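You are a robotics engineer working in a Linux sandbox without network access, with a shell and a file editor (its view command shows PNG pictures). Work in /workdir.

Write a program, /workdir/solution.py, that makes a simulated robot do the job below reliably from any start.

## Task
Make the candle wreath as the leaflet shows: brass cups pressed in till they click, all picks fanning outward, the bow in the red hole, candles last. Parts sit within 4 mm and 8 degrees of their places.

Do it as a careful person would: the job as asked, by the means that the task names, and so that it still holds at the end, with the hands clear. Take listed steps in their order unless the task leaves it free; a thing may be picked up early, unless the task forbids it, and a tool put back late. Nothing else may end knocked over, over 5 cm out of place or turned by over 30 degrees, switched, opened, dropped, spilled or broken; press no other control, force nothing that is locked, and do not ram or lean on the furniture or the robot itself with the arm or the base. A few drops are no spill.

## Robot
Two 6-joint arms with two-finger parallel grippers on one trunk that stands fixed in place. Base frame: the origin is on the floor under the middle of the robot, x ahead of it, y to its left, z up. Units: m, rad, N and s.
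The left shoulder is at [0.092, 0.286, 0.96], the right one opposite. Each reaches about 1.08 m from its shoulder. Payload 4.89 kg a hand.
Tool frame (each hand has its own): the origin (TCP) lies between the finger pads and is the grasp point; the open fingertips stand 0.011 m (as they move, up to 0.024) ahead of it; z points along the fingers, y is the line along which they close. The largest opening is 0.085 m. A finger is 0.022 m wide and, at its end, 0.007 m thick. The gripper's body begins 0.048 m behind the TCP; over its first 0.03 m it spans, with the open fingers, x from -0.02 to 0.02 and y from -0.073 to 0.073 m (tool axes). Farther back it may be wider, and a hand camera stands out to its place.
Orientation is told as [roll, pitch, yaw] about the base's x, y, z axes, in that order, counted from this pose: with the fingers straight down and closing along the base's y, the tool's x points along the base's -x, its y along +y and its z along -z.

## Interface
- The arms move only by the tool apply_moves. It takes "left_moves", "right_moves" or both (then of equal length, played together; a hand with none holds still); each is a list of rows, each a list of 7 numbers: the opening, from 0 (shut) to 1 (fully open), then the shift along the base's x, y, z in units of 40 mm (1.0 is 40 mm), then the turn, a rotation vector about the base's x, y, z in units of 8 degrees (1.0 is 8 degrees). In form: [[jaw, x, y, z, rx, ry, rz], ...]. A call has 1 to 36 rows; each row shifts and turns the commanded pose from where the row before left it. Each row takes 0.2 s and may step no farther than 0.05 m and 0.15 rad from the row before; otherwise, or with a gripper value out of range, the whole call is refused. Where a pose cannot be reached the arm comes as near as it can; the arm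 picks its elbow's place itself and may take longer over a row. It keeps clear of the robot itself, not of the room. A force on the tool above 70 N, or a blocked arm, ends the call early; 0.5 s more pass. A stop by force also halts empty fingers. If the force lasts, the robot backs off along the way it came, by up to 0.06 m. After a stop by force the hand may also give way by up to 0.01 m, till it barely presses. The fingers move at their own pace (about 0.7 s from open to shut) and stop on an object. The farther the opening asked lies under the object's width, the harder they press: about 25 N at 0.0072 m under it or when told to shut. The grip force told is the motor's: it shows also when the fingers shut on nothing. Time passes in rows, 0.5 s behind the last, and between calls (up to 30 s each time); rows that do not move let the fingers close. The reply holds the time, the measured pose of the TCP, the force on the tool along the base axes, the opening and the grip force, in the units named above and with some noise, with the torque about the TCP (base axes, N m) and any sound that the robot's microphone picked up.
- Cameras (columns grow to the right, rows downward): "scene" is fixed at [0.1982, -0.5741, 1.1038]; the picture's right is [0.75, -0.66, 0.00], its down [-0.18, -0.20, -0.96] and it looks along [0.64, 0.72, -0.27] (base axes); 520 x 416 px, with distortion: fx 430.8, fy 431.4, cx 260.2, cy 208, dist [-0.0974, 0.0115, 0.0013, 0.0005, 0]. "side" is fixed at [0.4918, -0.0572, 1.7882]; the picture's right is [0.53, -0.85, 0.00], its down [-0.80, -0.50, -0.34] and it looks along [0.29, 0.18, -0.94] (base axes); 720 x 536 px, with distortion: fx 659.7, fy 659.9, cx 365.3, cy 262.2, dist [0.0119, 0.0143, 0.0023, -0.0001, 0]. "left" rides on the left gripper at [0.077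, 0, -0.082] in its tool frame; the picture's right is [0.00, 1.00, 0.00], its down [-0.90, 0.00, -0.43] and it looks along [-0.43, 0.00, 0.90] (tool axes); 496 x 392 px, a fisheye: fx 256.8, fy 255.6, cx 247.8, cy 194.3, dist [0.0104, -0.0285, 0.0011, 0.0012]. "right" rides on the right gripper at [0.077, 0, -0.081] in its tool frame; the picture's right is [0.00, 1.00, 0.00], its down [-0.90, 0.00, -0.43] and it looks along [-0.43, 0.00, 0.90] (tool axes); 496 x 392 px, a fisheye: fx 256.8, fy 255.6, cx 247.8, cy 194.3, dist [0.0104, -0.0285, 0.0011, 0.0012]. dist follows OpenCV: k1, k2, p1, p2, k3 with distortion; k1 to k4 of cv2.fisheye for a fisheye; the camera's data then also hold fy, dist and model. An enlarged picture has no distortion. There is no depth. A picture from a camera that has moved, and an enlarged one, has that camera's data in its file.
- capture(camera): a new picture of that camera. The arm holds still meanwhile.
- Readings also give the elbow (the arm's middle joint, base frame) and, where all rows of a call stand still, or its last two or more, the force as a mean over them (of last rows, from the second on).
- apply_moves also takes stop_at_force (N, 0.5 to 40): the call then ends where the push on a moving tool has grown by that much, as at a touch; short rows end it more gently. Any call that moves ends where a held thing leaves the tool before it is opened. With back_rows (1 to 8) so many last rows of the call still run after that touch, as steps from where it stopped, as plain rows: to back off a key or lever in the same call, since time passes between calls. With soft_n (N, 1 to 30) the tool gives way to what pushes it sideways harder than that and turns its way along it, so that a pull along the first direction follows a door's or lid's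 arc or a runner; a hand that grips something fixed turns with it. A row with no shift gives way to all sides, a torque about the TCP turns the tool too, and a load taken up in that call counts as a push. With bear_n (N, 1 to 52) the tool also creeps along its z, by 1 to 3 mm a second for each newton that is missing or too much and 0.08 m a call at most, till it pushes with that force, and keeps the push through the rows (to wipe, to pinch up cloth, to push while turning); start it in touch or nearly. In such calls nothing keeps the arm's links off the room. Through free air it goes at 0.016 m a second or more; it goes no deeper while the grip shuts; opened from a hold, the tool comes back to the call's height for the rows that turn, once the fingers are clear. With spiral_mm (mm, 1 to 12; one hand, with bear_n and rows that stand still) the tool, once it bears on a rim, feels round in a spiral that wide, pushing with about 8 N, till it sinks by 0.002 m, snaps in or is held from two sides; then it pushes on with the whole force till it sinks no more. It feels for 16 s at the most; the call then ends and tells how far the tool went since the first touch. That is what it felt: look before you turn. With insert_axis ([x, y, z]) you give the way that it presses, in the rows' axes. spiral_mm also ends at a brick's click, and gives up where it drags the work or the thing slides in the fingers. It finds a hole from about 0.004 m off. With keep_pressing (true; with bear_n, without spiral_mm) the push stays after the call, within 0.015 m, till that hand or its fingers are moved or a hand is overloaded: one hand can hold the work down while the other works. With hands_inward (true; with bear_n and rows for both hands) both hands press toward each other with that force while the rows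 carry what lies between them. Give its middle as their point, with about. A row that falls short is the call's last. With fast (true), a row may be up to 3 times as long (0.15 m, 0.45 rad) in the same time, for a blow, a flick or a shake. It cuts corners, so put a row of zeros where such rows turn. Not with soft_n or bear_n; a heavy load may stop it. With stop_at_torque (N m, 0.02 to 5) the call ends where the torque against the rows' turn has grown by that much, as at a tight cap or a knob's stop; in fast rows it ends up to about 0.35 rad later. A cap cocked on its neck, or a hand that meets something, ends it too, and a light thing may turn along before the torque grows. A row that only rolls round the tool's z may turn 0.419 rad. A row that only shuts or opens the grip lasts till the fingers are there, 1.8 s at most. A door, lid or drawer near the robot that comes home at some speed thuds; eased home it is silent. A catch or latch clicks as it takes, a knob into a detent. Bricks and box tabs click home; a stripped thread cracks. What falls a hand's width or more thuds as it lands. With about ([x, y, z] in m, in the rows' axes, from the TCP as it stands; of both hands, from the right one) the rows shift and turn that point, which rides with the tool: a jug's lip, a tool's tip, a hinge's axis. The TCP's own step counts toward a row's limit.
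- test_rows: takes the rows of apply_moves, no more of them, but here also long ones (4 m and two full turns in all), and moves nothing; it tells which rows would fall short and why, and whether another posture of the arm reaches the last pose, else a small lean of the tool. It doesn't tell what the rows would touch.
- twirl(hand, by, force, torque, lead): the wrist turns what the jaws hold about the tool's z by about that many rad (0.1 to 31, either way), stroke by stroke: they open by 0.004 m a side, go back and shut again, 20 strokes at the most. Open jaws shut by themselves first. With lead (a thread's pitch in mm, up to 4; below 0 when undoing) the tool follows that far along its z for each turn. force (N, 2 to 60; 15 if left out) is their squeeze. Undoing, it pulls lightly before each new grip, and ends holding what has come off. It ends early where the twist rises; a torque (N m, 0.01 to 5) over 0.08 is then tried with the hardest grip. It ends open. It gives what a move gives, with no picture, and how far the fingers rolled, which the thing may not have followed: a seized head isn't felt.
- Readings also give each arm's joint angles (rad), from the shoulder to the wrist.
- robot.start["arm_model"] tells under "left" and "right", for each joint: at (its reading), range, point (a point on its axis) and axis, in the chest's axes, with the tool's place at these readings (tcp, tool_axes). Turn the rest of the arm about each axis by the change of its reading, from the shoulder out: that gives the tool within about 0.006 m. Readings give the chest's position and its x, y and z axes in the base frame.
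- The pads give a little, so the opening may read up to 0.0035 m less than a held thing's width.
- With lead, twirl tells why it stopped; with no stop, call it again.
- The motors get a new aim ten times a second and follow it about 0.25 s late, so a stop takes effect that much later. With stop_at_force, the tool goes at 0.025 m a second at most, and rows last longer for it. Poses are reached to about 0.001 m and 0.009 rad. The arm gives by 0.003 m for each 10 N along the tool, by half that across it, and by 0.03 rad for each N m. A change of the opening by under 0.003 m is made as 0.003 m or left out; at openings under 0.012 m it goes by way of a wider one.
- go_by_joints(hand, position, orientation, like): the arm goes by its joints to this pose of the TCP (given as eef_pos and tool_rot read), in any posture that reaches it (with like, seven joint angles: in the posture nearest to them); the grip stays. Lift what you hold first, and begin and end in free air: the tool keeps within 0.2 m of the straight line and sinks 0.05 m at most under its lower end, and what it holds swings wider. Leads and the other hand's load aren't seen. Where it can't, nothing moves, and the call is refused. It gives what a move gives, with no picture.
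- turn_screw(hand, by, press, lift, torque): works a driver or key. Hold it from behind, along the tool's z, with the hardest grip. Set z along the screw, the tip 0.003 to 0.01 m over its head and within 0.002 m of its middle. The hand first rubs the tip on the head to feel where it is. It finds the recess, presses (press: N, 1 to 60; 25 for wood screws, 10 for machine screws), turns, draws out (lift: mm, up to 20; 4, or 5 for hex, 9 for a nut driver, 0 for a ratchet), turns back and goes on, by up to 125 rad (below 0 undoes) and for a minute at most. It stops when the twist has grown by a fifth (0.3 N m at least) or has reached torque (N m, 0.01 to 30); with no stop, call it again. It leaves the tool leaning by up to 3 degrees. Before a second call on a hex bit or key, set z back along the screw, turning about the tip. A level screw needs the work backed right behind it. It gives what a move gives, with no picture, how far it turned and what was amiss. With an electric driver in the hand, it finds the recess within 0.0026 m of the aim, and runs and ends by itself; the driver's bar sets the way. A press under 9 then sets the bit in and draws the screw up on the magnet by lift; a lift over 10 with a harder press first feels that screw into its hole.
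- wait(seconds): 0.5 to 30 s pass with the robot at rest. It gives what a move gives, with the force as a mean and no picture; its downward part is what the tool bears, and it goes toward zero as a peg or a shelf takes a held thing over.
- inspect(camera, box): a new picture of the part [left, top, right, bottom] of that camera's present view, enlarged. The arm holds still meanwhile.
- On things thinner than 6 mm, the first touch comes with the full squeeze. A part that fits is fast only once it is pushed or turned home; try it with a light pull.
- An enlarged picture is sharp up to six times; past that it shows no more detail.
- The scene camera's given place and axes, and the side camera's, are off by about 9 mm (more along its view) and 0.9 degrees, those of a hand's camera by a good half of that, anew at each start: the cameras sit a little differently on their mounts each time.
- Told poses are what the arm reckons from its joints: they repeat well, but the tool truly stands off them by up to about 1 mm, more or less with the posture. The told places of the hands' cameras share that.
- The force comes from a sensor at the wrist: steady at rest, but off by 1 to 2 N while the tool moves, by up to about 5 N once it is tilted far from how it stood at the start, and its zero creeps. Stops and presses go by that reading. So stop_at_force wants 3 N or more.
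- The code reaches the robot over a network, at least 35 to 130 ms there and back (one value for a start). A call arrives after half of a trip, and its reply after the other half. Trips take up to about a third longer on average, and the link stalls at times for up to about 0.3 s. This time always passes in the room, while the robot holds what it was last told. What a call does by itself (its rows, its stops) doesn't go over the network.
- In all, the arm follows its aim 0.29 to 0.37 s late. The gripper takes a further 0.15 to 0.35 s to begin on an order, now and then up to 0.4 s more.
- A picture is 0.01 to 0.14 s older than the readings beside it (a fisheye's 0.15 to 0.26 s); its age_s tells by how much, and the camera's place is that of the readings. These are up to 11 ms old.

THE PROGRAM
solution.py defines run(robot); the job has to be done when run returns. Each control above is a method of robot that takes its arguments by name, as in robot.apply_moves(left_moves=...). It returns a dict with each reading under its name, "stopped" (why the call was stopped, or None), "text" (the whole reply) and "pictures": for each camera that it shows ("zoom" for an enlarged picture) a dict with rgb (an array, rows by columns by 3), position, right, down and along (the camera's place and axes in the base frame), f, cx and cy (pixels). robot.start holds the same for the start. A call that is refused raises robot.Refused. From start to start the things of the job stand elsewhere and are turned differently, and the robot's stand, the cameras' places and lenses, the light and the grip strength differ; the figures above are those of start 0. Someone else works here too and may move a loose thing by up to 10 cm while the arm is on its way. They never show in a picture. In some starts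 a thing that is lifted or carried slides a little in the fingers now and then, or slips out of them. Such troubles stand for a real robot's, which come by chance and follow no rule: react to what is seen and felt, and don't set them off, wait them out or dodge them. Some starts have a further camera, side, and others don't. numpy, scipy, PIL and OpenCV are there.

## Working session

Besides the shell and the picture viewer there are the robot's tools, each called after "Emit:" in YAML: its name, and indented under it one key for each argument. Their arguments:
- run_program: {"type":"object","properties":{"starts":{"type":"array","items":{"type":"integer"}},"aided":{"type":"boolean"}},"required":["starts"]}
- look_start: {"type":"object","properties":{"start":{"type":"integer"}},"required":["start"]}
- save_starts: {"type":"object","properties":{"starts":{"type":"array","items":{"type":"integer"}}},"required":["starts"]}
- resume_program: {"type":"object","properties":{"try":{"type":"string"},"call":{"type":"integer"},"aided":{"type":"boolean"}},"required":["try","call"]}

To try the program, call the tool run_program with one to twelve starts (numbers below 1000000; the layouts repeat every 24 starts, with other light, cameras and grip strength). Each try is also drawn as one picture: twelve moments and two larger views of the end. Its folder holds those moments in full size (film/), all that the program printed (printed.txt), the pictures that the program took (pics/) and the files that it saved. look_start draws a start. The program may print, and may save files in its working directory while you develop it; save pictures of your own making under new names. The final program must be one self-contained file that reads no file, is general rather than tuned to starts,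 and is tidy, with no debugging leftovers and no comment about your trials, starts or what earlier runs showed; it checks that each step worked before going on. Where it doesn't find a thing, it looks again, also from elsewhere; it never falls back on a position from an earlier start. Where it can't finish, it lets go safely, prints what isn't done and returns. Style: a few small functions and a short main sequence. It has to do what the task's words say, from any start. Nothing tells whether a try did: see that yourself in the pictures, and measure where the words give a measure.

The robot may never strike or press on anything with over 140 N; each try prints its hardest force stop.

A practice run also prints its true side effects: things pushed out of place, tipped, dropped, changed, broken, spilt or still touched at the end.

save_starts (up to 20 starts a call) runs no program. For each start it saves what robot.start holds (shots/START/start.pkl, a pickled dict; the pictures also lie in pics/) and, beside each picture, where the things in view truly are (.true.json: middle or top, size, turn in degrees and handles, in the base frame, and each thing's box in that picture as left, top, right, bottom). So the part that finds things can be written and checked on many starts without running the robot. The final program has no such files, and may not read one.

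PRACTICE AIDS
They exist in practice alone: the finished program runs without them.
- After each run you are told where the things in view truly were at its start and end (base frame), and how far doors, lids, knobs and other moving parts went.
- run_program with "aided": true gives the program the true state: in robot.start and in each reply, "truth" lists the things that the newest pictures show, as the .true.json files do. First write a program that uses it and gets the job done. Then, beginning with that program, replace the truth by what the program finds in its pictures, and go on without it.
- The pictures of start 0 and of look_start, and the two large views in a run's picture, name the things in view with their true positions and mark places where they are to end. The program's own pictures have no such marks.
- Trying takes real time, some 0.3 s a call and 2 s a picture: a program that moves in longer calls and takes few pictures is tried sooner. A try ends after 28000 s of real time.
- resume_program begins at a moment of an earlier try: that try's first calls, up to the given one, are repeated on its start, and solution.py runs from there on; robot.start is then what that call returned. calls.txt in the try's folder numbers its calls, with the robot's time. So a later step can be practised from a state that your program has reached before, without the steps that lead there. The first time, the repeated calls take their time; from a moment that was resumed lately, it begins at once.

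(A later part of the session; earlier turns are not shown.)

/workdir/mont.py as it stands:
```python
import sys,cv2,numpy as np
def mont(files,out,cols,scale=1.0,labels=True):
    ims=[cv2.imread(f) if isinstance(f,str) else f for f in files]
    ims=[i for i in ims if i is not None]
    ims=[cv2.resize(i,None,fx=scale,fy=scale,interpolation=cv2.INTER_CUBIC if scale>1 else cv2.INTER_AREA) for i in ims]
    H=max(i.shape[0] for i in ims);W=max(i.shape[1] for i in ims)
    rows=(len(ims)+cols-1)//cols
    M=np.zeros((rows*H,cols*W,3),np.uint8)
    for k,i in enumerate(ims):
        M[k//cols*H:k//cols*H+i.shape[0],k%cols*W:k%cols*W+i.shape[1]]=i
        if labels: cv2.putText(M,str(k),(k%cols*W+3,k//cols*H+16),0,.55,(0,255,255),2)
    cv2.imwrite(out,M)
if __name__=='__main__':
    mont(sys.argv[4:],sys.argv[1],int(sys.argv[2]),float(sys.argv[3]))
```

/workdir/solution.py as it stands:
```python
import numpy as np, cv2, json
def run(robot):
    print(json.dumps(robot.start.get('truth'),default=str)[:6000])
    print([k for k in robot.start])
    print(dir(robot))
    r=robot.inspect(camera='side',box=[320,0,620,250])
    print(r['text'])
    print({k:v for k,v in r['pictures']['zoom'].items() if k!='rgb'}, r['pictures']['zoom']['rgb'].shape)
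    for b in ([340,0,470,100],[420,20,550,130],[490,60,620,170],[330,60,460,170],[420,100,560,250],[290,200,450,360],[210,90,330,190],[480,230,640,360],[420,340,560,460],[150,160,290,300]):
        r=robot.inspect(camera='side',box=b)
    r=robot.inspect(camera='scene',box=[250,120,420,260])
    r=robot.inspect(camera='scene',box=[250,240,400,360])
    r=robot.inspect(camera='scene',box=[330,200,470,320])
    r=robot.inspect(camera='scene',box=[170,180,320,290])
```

Emit:
run_program:
  starts: [0]
  aided: true

```text
start 0: the program ran to its end; ended at 1 s after 15 calls; force stops 0; side effects: none; picture: runs/004_start0/film.png
truly, at the start (base frame, m): dinner candle middle [0.925, -0.049, 0.79], turned -90.0 degrees; dinner candle middle [0.925, -0.1, 0.79], turned -90.0 degrees; dinner candle middle [0.925, -0.151, 0.79], turned -90.0 degrees; willow pick middle [0.835, 0.476, 0.769], turned 90.0 degrees; willow pick middle [0.833, -0.225, 0.769], turned -90.0 degrees; willow pick middle [0.671, 0.475, 0.769], turned 90.0 degrees; bud pick middle [0.67, -0.226, 0.769], turned -90.0 degrees; bud pick middle [0.67, -0.105, 0.769], turned -90.0 degrees; bud pick middle [0.752, 0.355, 0.769], turned 90.0 degrees; fern pick middle [0.752, -0.106, 0.769], turned -90.0 degrees; fern pick middle [0.752, -0.225, 0.769], turned -90.0 degrees; fern pick middle [0.67, 0.356, 0.769], turned 90.0 degrees; berry pick middle [0.833, -0.106, 0.769], turned -90.0 degrees; berry pick middle [0.753, 0.476, 0.769], turned 90.0 degrees; berry pick middle [0.835, 0.356, 0.769], turned 90.0 degrees; bow pick middle [0.925, -0.236, 0.777], turned -90.0 degrees
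truly, at the end (base frame, m): dinner candle middle [0.925, -0.049, 0.79], turned -90.0 degrees; dinner candle middle [0.925, -0.1, 0.79], turned -90.0 degrees; dinner candle middle [0.925, -0.151, 0.79], turned -90.0 degrees; willow pick middle [0.835, 0.476, 0.769], turned 90.0 degrees; willow pick middle [0.833, -0.225, 0.769], turned -90.0 degrees; willow pick middle [0.671, 0.475, 0.769], turned 90.0 degrees; bud pick middle [0.67, -0.226, 0.769], turned -90.0 degrees; bud pick middle [0.67, -0.105, 0.769], turned -90.0 degrees; bud pick middle [0.752, 0.355, 0.769], turned 90.0 degrees; fern pick middle [0.752, -0.106, 0.769], turned -90.0 degrees; fern pick middle [0.752, -0.225, 0.769], turned -90.0 degrees; fern pick middle [0.67, 0.356, 0.769], turned 90.0 degrees; berry pick middle [0.833, -0.106, 0.769], turned -90.0 degrees; berry pick middle [0.753, 0.476, 0.769], turned 90.0 degrees; berry pick middle [0.835, 0.356, 0.769], turned 90.0 degrees; bow pick middle [0.925, -0.236, 0.777], turned -90.0 degrees
9, 0.051], "yaw": -90.0, "tilt": 3, "foot_top_z": [0.742, 0.797]}, {"name": "bud pick", "centre": [0.67, -0.105, 0.769], "size": [0.08, 0.049, 0.051], "yaw": -90.0, "tilt": 2, "foot_top_z": [0.742, 0.797]}, {"name": "bud pick", "centre": [0.752, 0.355, 0.769], "size": [0.08, 0.049, 0.051], "yaw": 90.0, "tilt": 2, "foot_top_z": [0.742, 0.797]}, {"name": "fern pick", "centre": [0.752, -0.106, 0.769], "size": [0.08, 0.045, 0.051], "yaw": -90.0, "tilt": 2, "foot_top_z": [0.742, 0.797]}, {"name": "fern pick", "centre": [0.752, -0.225, 0.769], "size": [0.08, 0.045, 0.051], "yaw": -90.0, "tilt": 2, "foot_top_z": [0.742, 0.797]}, {"name": "fern pick", "centre": [0.67, 0.356, 0.769], "size": [0.08, 0.045, 0.051], "yaw": 90.0, "tilt": 2, "foot_top_z": [0.742, 0.797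]}, {"name": "berry pick", "centre": [0.833, -0.106, 0.769], "size": [0.08, 0.042, 0.051], "yaw": -90.0, "tilt": 2, "foot_top_z": [0.742, 0.797]}, {"name": "berry pick", "centre": [0.753, 0.476, 0.769], "size": [0.08, 0.042, 0.051], "yaw": 90.0, "tilt": 3, "foot_top_z": [0.742, 0.797]}, {"name": "berry pick", "centre": [0.835, 0.356, 0.769], "size": [0.08, 0.042, 0.051], "yaw": 90.0, "tilt": 3, "foot_top_z": [0.742, 0.797]}, {"name": "bow pick", "centre": [0.925, -0.236, 0.777], "size": [0.078, 0.066, 0.065], "yaw": -90.0, "tilt": 2, "foot_top_z": [0.742, 0.811]}]
['stopped', 'text', 't', 'left_eef_pos', 'left_tool_rot', 'left_contact_force', 'left_wrist_torque', 'left_gripper_width', 'left_gripper_force', 'left_joint angles', 'left_elbow', 'right_eef_pos', 'right_tool_rot', 'right_contact_force', 'right_wrist_torque', 'right_gripper_width', 'right_gripper_force', 'right_joint angles', 'right_elbow', 'chest position', 'chest axes', 'truth', 'pictures', 'arm_model']
['Refused', '__class__', '__delattr__', '__dict__', '__dir__', '__doc__', '__eq__', '__firstlineno__', '__format__', '__ge__', '__getattr__', '__getattribute__', '__getstate__', '__gt__', '__hash__', '__init__', '__init_subclass__', '__le__', '__lt__', '__module__', '__ne__', '__new__', '__reduce__', '__reduce_ex__', '__repr__', '__setattr__', '__sizeof__', '__static_attributes__', '__str__', '__subclasshook__', '__weakref__', '_answer', '_n', 'start']
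2.16 times; it has an f, cx and cy of its own
{'position': array([ 0.4918, -0.0572,  1.7882]), 'right': array([ 0.5306, -0.8476,  0.    ]), 'down': array([-0.7966, -0.4986, -0.3419]), 'along': array([ 0.2898,  0.1814, -0.9397]), 'f': 1424.7, 'cx': 134.3, 'cy': 566.3, 'age_s': 0.109} (540, 720, 3)
```

```bash
cd /workdir; ls runs/004_start0 runs/004_start0/pics; cat runs/004_start0/calls.txt | head -30; cd runs/004_start0/pics; python3 ../../../mont.py ../../../v/a.png 3 0.9 $(ls *zoom.png | head -6);  python3 ../../../mont.py ../../../v/b.png 3 0.9 $(ls *zoom.png | tail -n +7)
```

```text
runs/004_start0:
calls.txt
film
film.png
pics
printed.txt
solution.py

runs/004_start0/pics:
000_left.json
000_left.png
000_right.json
000_right.png
000_scene.json
000_scene.png
000_side.json
000_side.png
001_zoom.json
001_zoom.png
002_zoom.json
002_zoom.png
003_zoom.json
003_zoom.png
004_zoom.json
004_zoom.png
005_zoom.json
005_zoom.png
006_zoom.json
006_zoom.png
007_zoom.json
007_zoom.png
008_zoom.json
008_zoom.png
009_zoom.json
009_zoom.png
010_zoom.json
010_zoom.png
011_zoom.json
011_zoom.png
012_zoom.json
012_zoom.png
013_zoom.json
013_zoom.png
014_zoom.json
014_zoom.png
015_zoom.json
015_zoom.png
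1 0.1 s inspect
2 0.1 s inspect
3 0.2 s inspect
4 0.2 s inspect
5 0.3 s inspect
6 0.4 s inspect
7 0.4 s inspect
8 0.5 s inspect
9 0.6 s inspect
10 0.6 s inspect
11 0.7 s inspect
12 0.7 s inspect
13 0.8 s inspect
14 0.9 s inspect
15 0.9 s inspect
```

View /workdir/v/a.png

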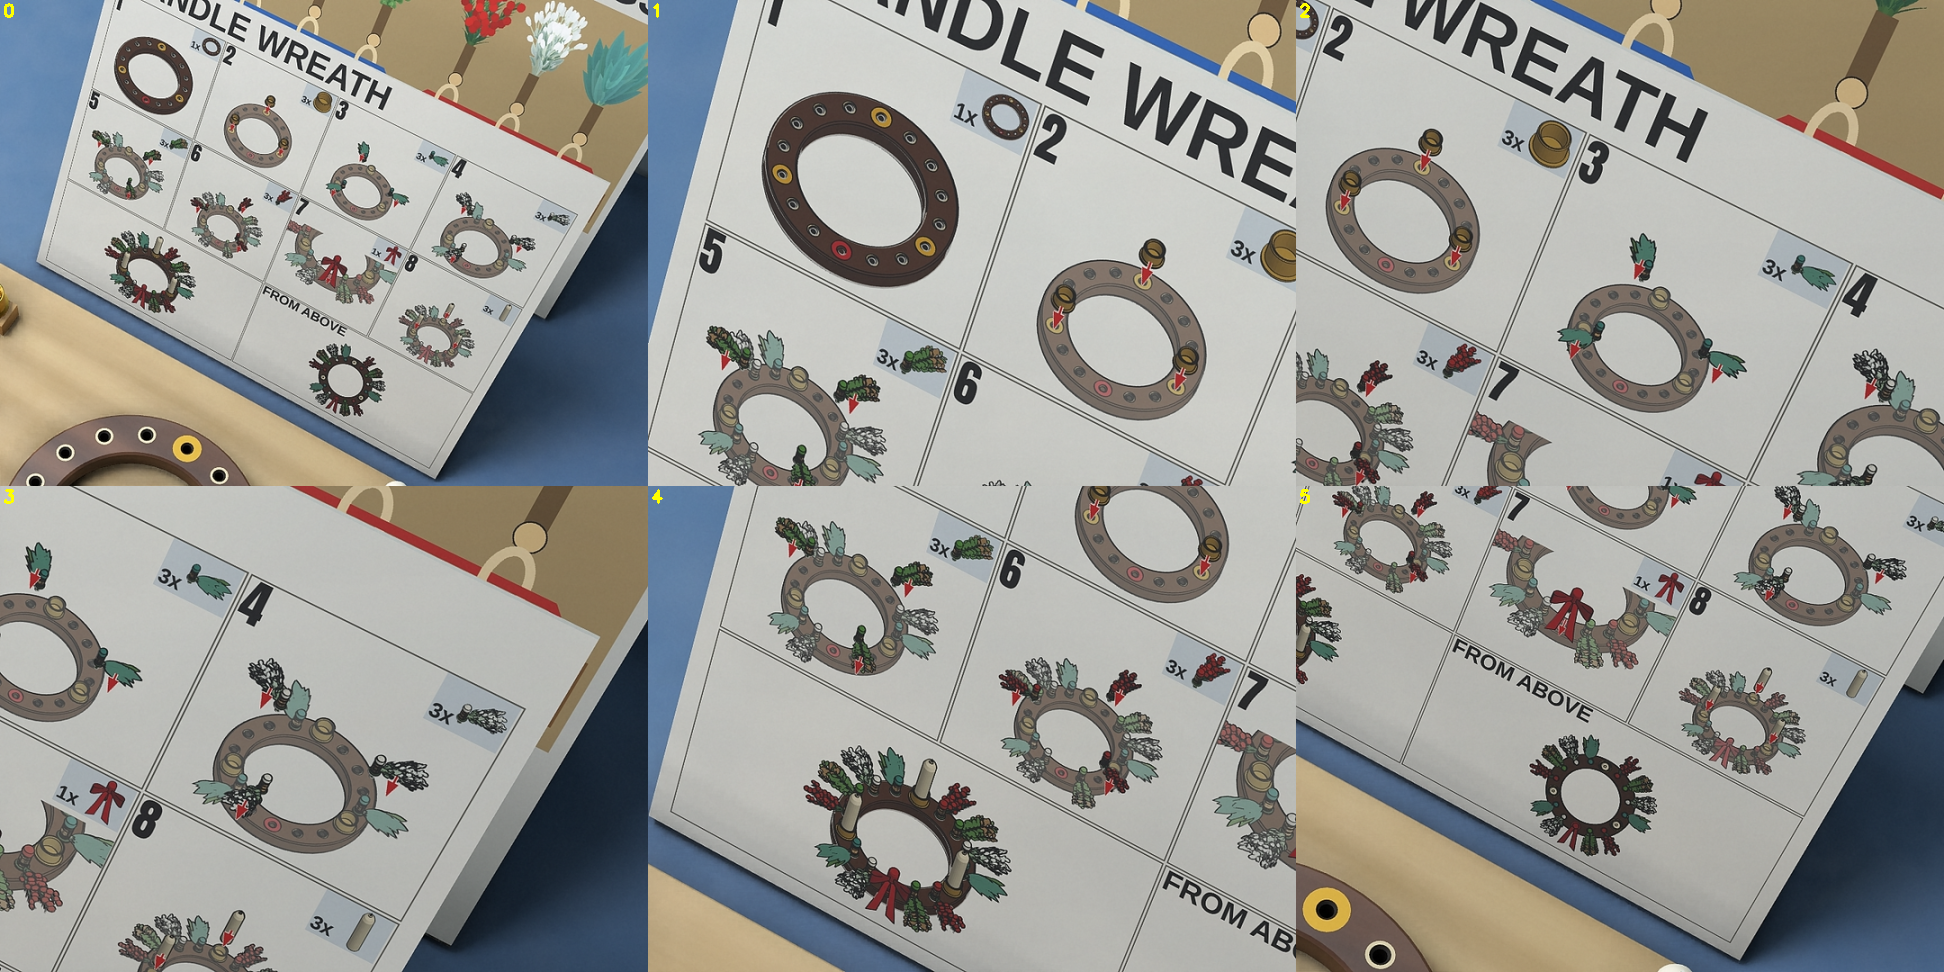

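View /workdir/v/b.png

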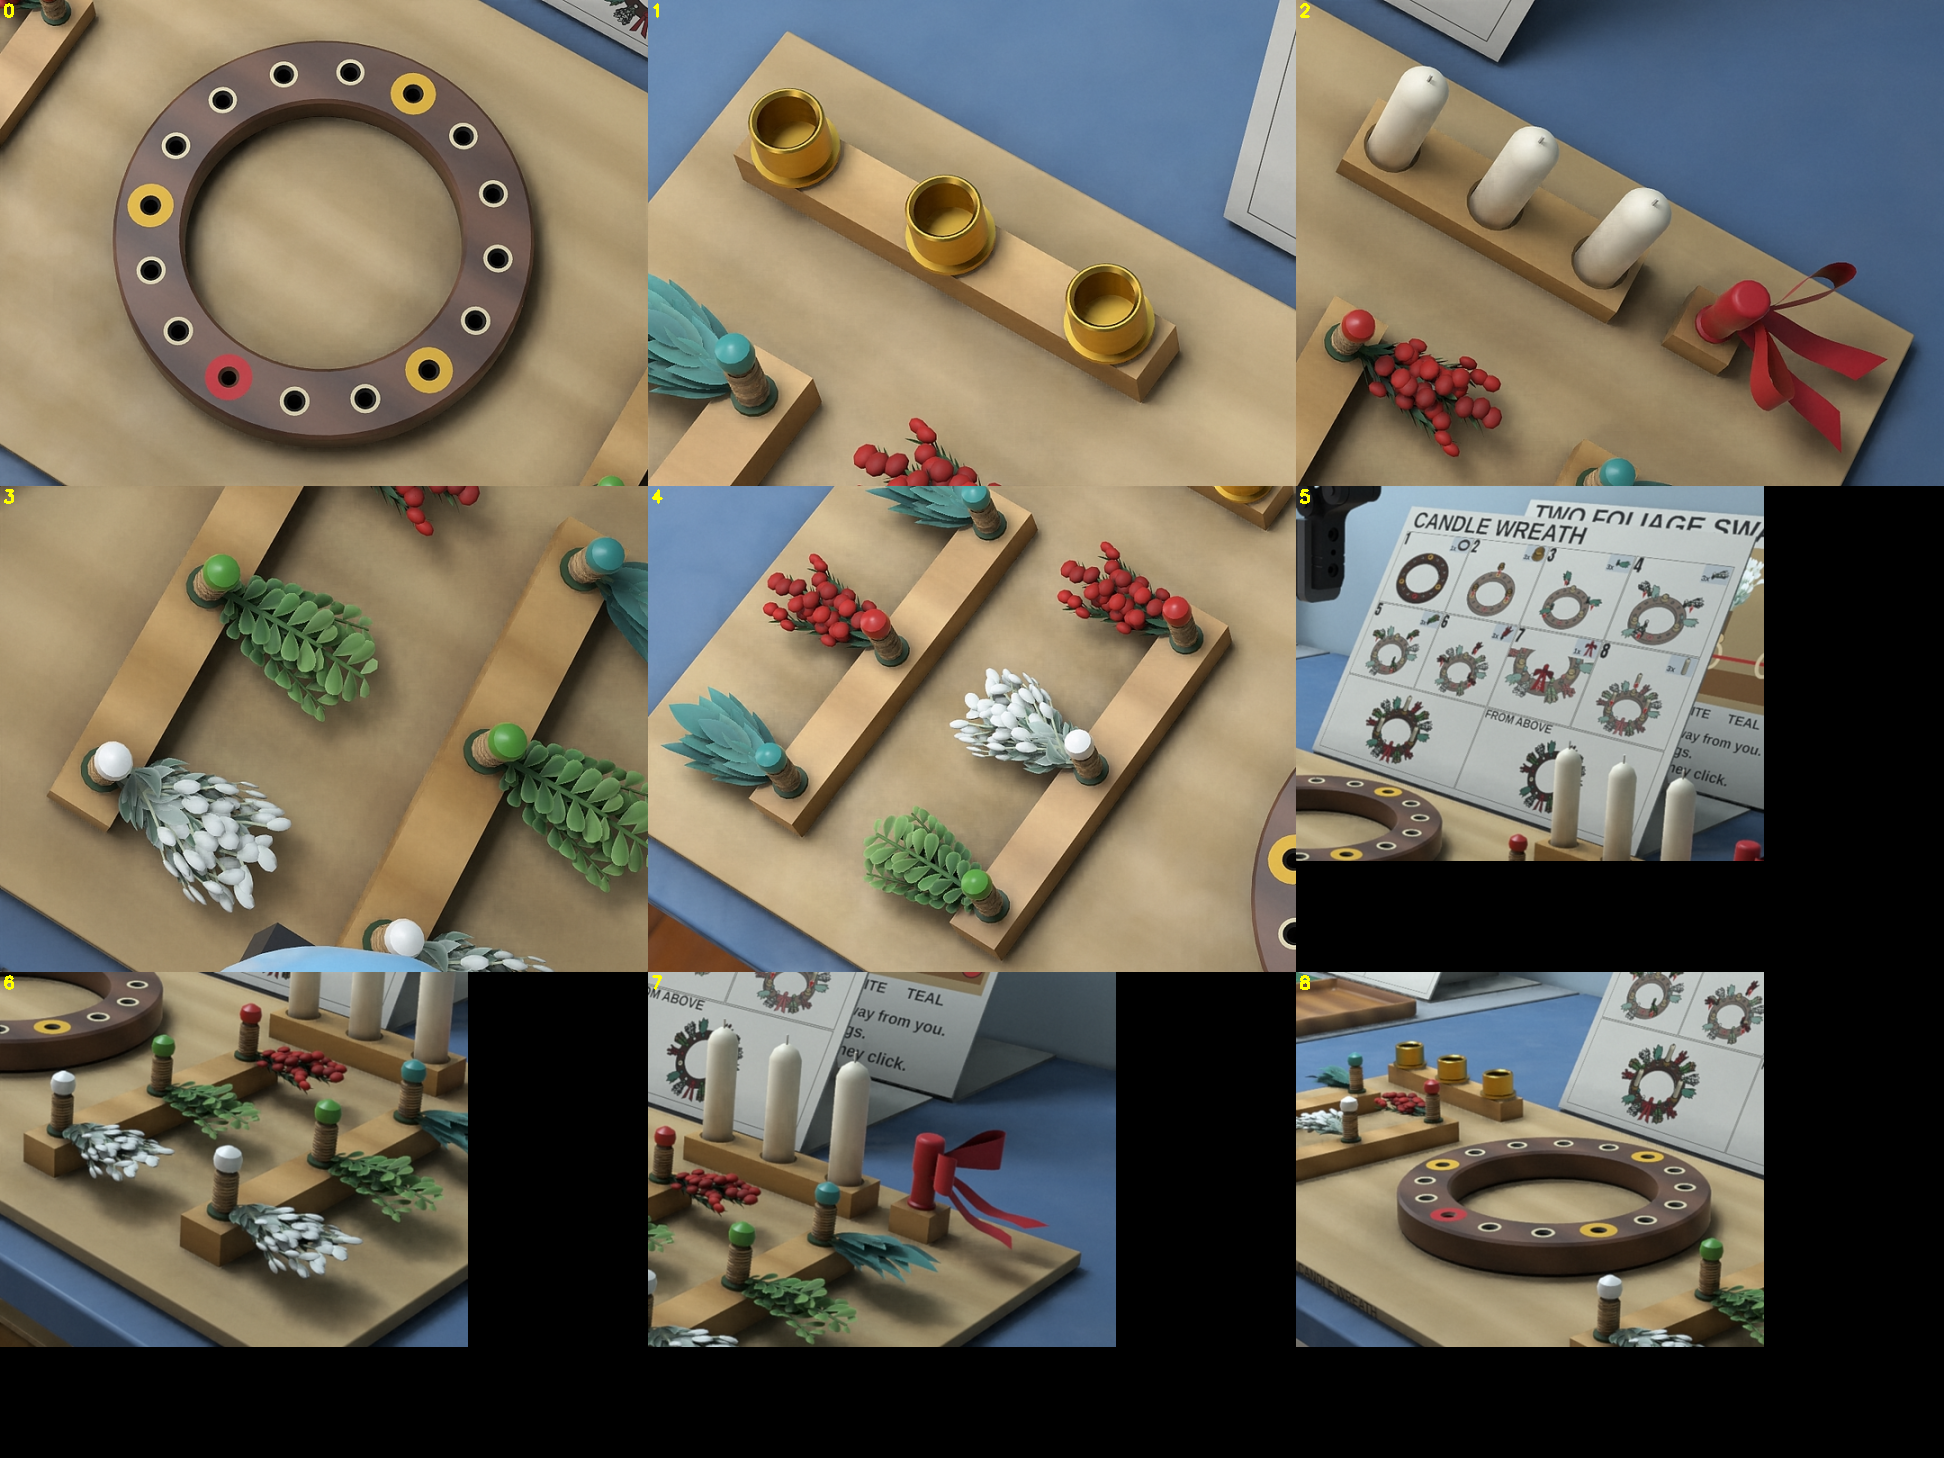

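View /workdir/runs/004_start0/film.png

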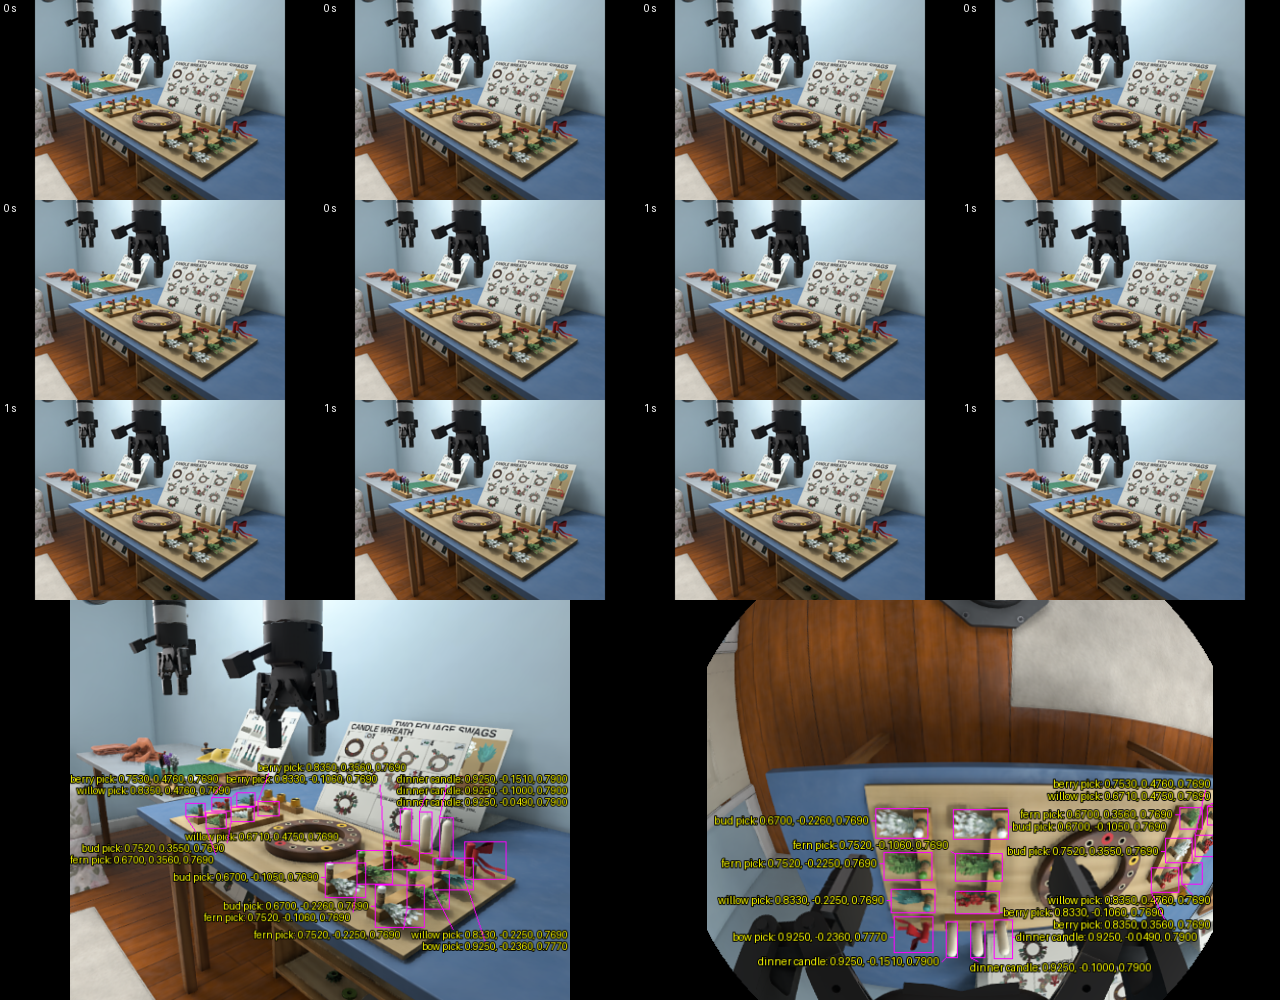

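```bash
cd /workdir; cat > lib.py <<'E'
import numpy as np, cv2, json, pickle
def project(p,P):
    P=np.asarray(P,float)-np.asarray(p['position'])
    x,y,z=P@np.asarray(p['right']),P@np.asarray(p['down']),P@np.asarray(p['along'])
    m=p.get('model');d=p.get('dist')
    if m=='fisheye':
        r=np.hypot(x,y)+1e-12;t=np.arctan2(r,z);s=t*(1+d[0]*t**2+d[1]*t**4+d[2]*t**6+d[3]*t**8)/r
        a,b=x*s,y*s
    else:
        a,b=x/z,y/z
        if m=='radial':
            r2=a*a+b*b;k=1+d[0]*r2+d[1]*r2**2+d[4]*r2**3
            a,b=a*k+2*d[2]*a*b+d[3]*(r2+2*a*a),b*k+d[2]*(r2+2*b*b)+2*d[3]*a*b
    return np.stack([p['f']*a+p['cx'],p.get('fy',p['f'])*b+p['cy']],-1)
def top(p,c,z,hw,hh,res):
    xs=c[0]-np.arange(-hh,hh,res);ys=c[1]-np.arange(-hw,hw,res)
    X,Y=np.meshgrid(xs,ys,indexing='ij')
    uv=project(p,np.stack([X,Y,np.full_like(X,z)],-1)).astype(np.float32)
    return cv2.remap(p['rgb'],uv[...,0],uv[...,1],cv2.INTER_CUBIC)
def load(f):
    p=json.load(open(f.replace('.png','.json')));p['rgb']=cv2.imread(f)[...,::-1].copy()
    for k in('position','right','down','along'):p[k]=np.array(p[k])
    return p
def ray(p,uv):
    uv=np.asarray(uv,float)
    a=(uv[...,0]-p['cx'])/p['f'];b=(uv[...,1]-p['cy'])/p.get('fy',p['f'])
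    d=a[...,None]*p['right']+b[...,None]*p['down']+p['along']
    return d/np.linalg.norm(d,axis=-1,keepdims=True)
def hit(p,uv,z):
    d=ray(p,uv);return p['position']+d*((z-p['position'][2])/d[...,2])[...,None]
def boardy(s):
    import glob
    for f in glob.glob(f'shots/{s}/pics/*.true.json'):
        for t in json.load(open(f))['things']:
            if t['name']=='bow pick': return t['centre'][1]+0.361
E
cat > t2.py <<'E'
from lib import *
from mont import mont
ims=[]
for s in range(24):
    d=pickle.load(open(f'shots/{s}/start.pkl','rb'))
    y=boardy(s);print(s,round(y,3),end='; ')
    ims.append(top(d['pictures']['side'],(0.85,y),0.76,0.42,0.3,0.0015)[...,::-1].copy())
mont(ims[:12],'v/a.png',3);mont(ims[12:],'v/b.png',3)
E
python3 t2.py
```

```text
0 0.125; 1 0.075; 2 -0.025; 3 0.025; 4 0.125; 5 0.075; 6 -0.025; 7 0.025; 8 0.075; 9 -0.025; 10 0.025; 11 0.025; 12 0.025; 13 0.025; 14 0.025; 15 0.025; 16 0.025; 17 0.025; 18 0.025; 19 0.025; 20 0.025; 21 0.025; 22 0.025; 23 0.025; 
```

View /workdir/v/a.png

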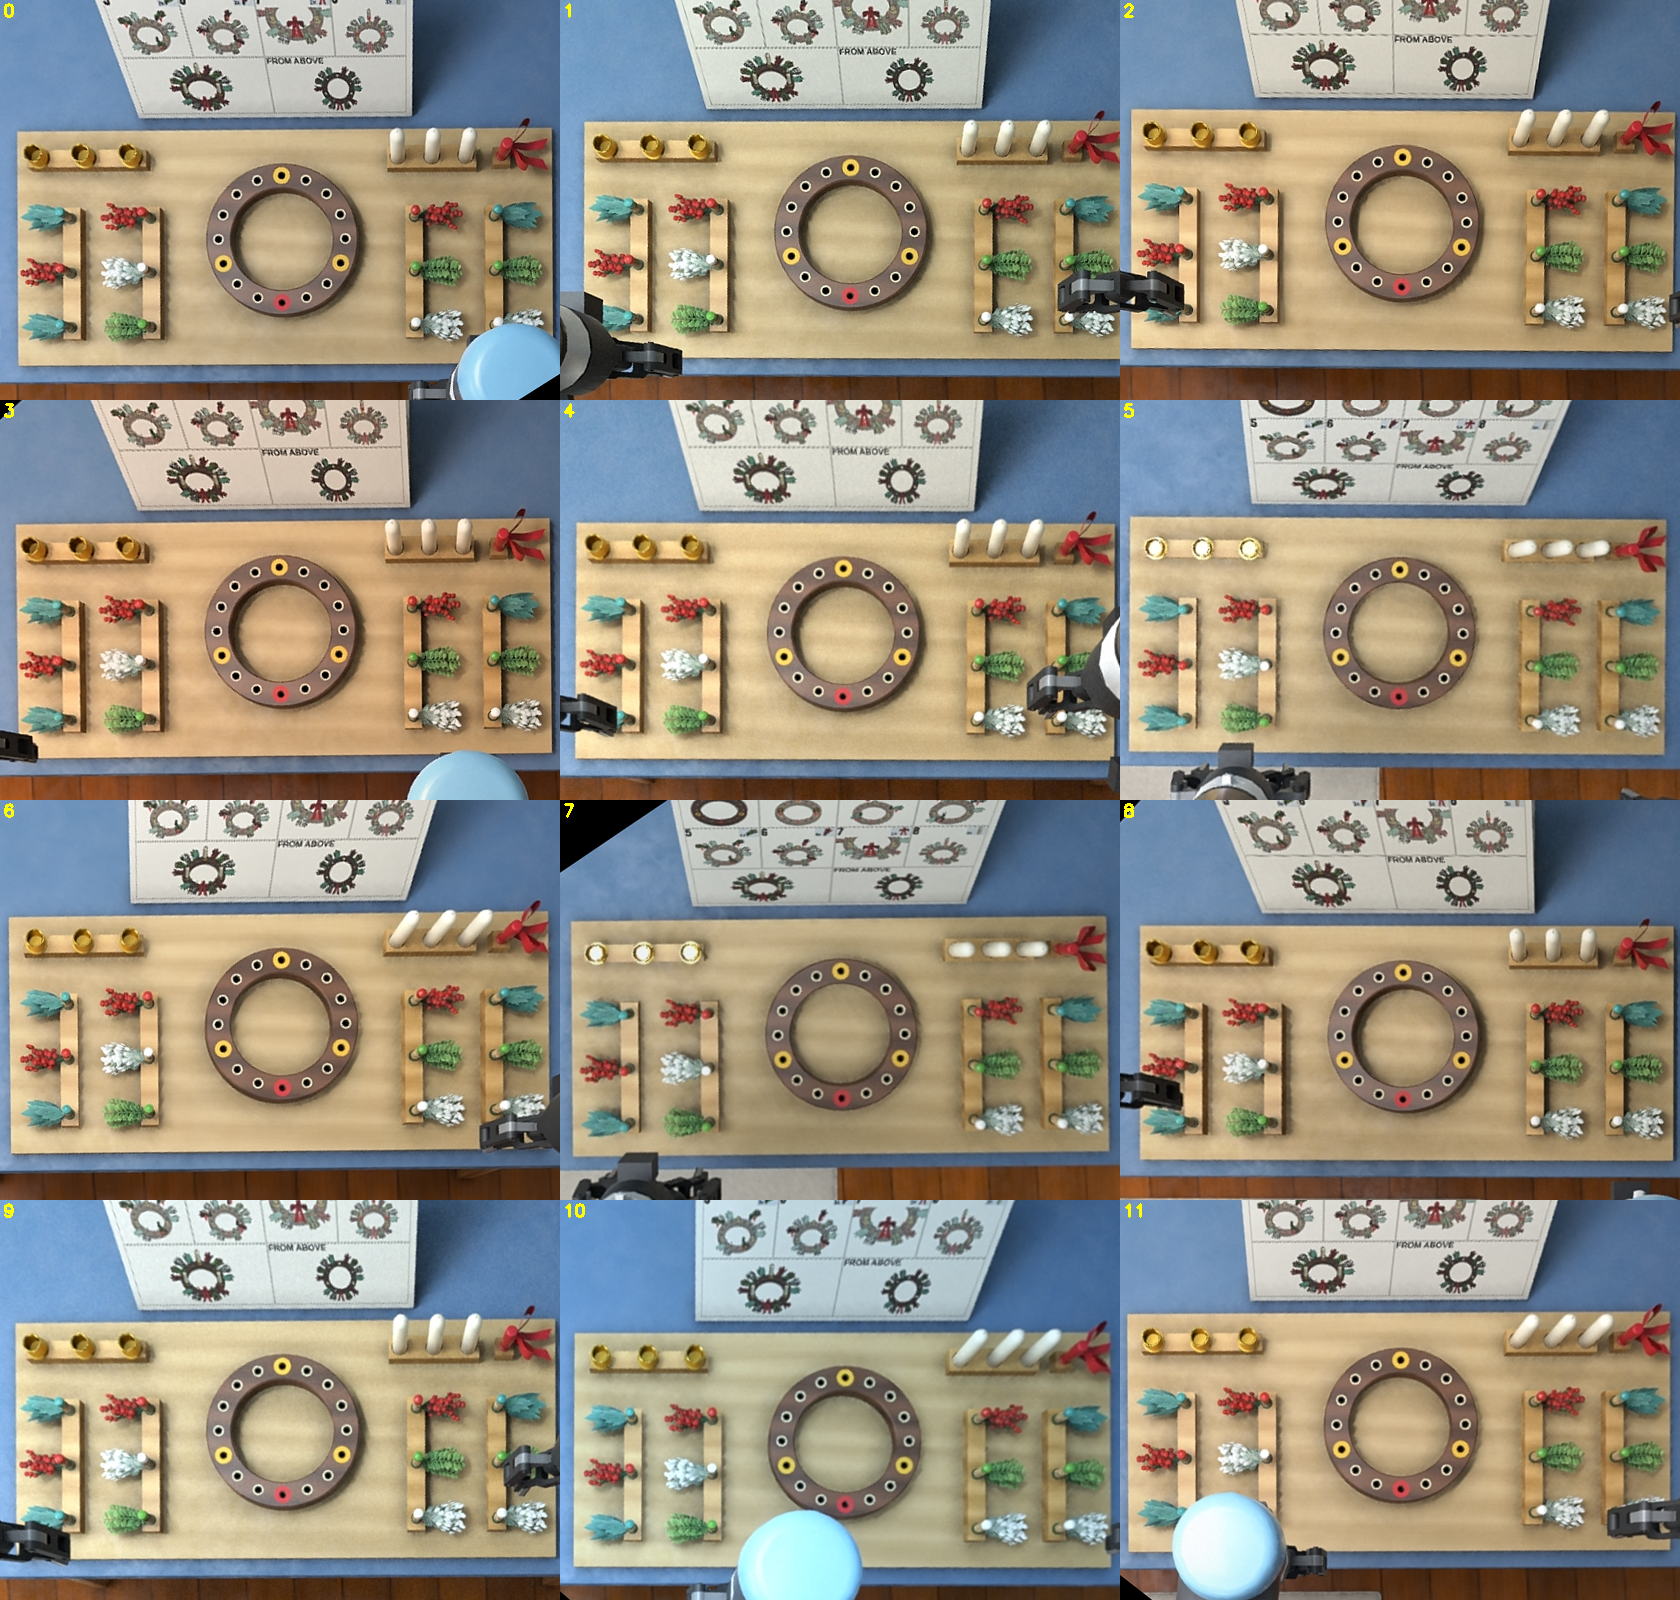

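View /workdir/v/b.png

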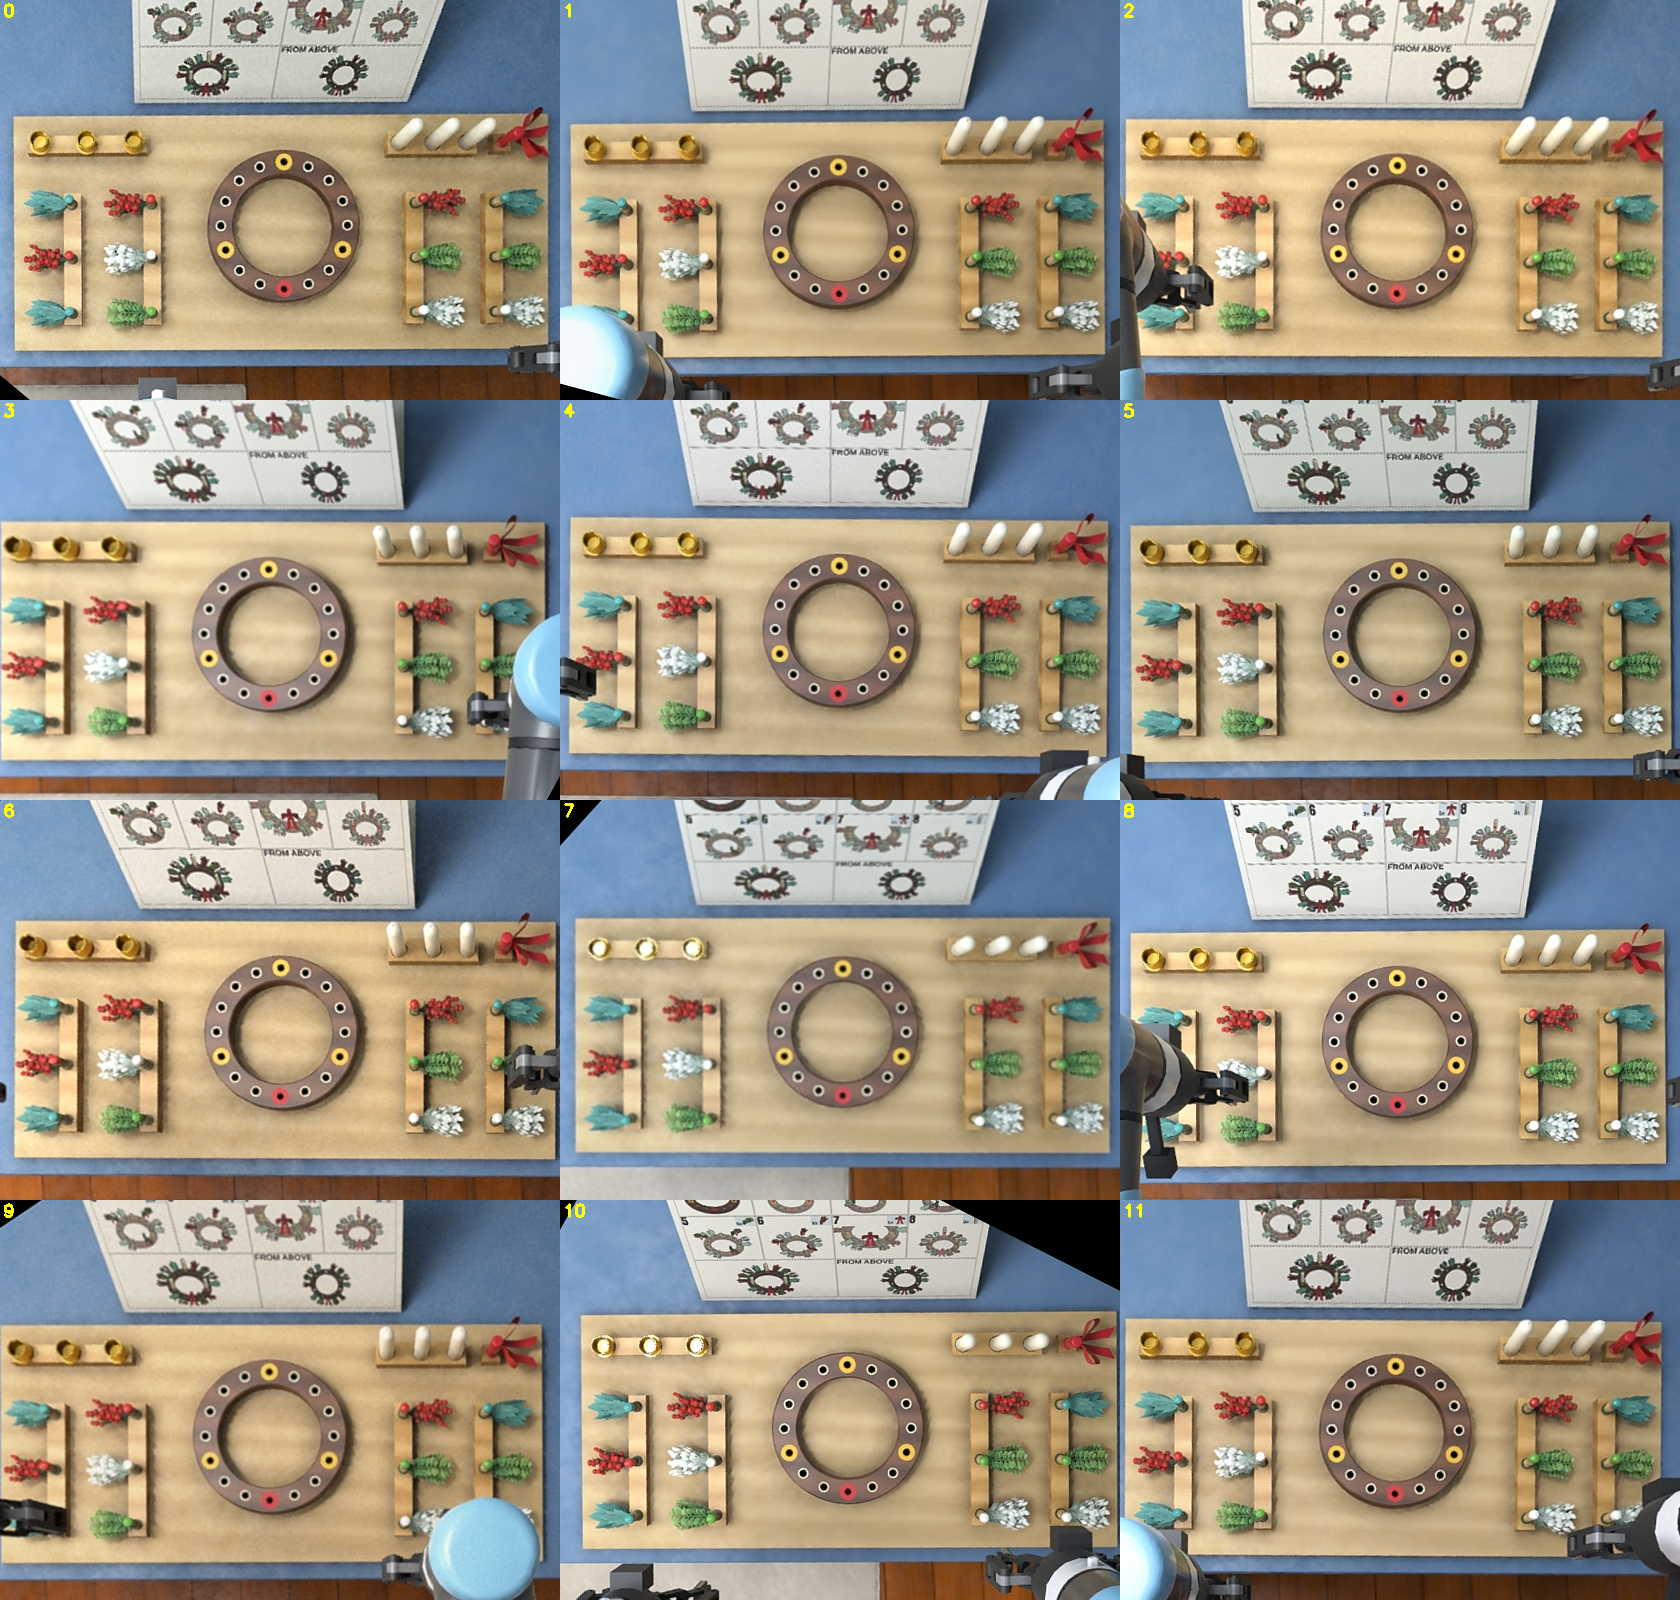

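```bash
cd /workdir; cat > base.py <<'E'
import numpy as np, cv2, json, time, pickle
from scipy.spatial.transform import Rotation as Rot
DOWN=np.diag([-1.,1.,-1.])
def ori(yaw,tilt=0.):
    return Rot.from_euler('yz',[-tilt,yaw],degrees=True).as_matrix()@DOWN
def project(p,P):
    P=np.asarray(P,float)-np.asarray(p['position'])
    x,y,z=P@np.asarray(p['right']),P@np.asarray(p['down']),P@np.asarray(p['along'])
    m=p.get('model');d=p.get('dist')
    if m=='fisheye':
        r=np.hypot(x,y)+1e-12;t=np.arctan2(r,z);s=t*(1+d[0]*t**2+d[1]*t**4+d[2]*t**6+d[3]*t**8)/r
        a,b=x*s,y*s
    else:
        a,b=x/z,y/z
        if m=='radial':
            r2=a*a+b*b;k=1+d[0]*r2+d[1]*r2**2+d[4]*r2**3
            a,b=a*k+2*d[2]*a*b+d[3]*(r2+2*a*a),b*k+d[2]*(r2+2*b*b)+2*d[3]*a*b
    return np.stack([p['f']*a+p['cx'],p.get('fy',p['f'])*b+p['cy']],-1)
LOG=[]
class Hand:
    def __init__(s,robot,name):
        s.robot,s.name=robot,name;s.jaw=1.;s.read(robot.start)
    def read(s,r):
        s.r=r;s.p=np.array(r[s.name+'_eef_pos']);s.R=Rot.from_euler('xyz',r[s.name+'_tool_rot']).as_matrix()@DOWN
        s.f=np.array(r[s.name+'_contact_force']);s.w=r[s.name+'_gripper_width']
    def go(s,*poses,jaw=None,step=.035,hold=1,**kw):
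        if jaw is not None:s.jaw=jaw
        rows=[];p,R=s.p,s.R
        for q,Q in poses:
            q=p if q is None else np.array(q);Q=R if Q is None else Q
            d=q-p;w=Rot.from_matrix(Q@R.T).as_rotvec()
            n=int(max(np.linalg.norm(d)/step,np.linalg.norm(w)/.13))+1
            rows+=[[s.jaw,*(d/n/.04),*(np.degrees(w)/n/8)]]*n;p,R=q,Q
        rows+=[[s.jaw,0,0,0,0,0,0]]*hold
        while rows:
            t=time.time()
            r=s.robot.apply_moves(**{s.name+'_moves':[[float(x) for x in w] for w in rows[:36]]},**kw);rows=rows[36:];s.read(r)
            print(s.name,'t',r['t'],'p',s.p,'err',np.round((s.p-p)*1e3,1),'rot',np.round(Rot.from_matrix(s.R@R.T).as_rotvec(degrees=True),2),'F',s.f,'w',s.w,r[s.name+'_gripper_force'],'stop',r['stopped'],list(r.get('pictures',{})),'real %.1f'%(time.time()-t))
            x=[l for l in r['text'].split('\n') if not l.startswith(('left_','right_','chest','t:'))]
            if x:print('   TEXT',x)
            if r['stopped']:break
        return r
    def shot(s,box=None,tag=''):
        t=time.time()
        r=s.robot.capture(camera=s.name) if box is None else s.robot.inspect(camera=s.name,box=[int(b) for b in box])
        p=r['pictures'][s.name if box is None else 'zoom']
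        print('shot',tag,p['rgb'].shape,{k:v for k,v in p.items() if k!='rgb'},[k for k in r],'real %.1f'%(time.time()-t))
        LOG.append(dict(p,hand=s.name,p=s.p,R=s.R,tag=tag));pickle.dump(LOG,open('log.pkl','wb'))
        return p
    def zoom(s,P,half,tag=''):
        c=dict(s.robot.start['pictures'][s.name]);st=Hand(s.robot,s.name)
        u=project(c,st.p+st.R@s.R.T@(np.array(P)-s.p))
        return s.shot([max(0,u[0]-half*1.26),max(0,u[1]-half),min(495,u[0]+half*1.26),min(391,u[1]+half)],tag)
E
cat > e1.py <<'E'
def run(robot):
    L,R=Hand(robot,'left'),Hand(robot,'right')
    y0=.025;C=np.array([.8,y0,.76])
    R.go(([.55,-.35,1.05],None))
    def look(h,yaw,tilt,P,dist):
        Q=ori(yaw,tilt);cam=Q@np.array([.077,0,-.082]);al=Q@np.array([-.33,0,.94])
        h.go((np.array(P)-al*dist-cam,Q))
    for yaw,tilt,d in((0,0,.27),(-70,0,.27),(60,0,.27),(-20,25,.27)):
        look(L,yaw,tilt,C,d);L.shot(tag='ring');L.zoom(C,120,'ring')
    for P in ([.835,y0+.2,.78],[.752,y0+.2,.78],[.67,y0+.2,.78],[.67,y0+.32,.78],[.925,y0+.3,.77]):
        for yaw,tilt in((0,30),(-80 if P[0]<.9 else -40,0)):
            look(L,yaw,tilt,P,.21);L.zoom(P,55,'part')
    L.go(([.55,.35,1.05],ori(0)))
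    for P in ([.925,y0-.33,.79],[.925,y0-.22,.8]):
        for yaw,tilt in((0,35),(40,20)):
            look(R,yaw,tilt,P,.23);R.zoom(P,65,'part')
    R.go(jaw=0,hold=6);R.shot(tag='shut');R.shot([170,200,330,330],tag='shut')
E
cat base.py e1.py > solution.py
```

```text
(no output)
```

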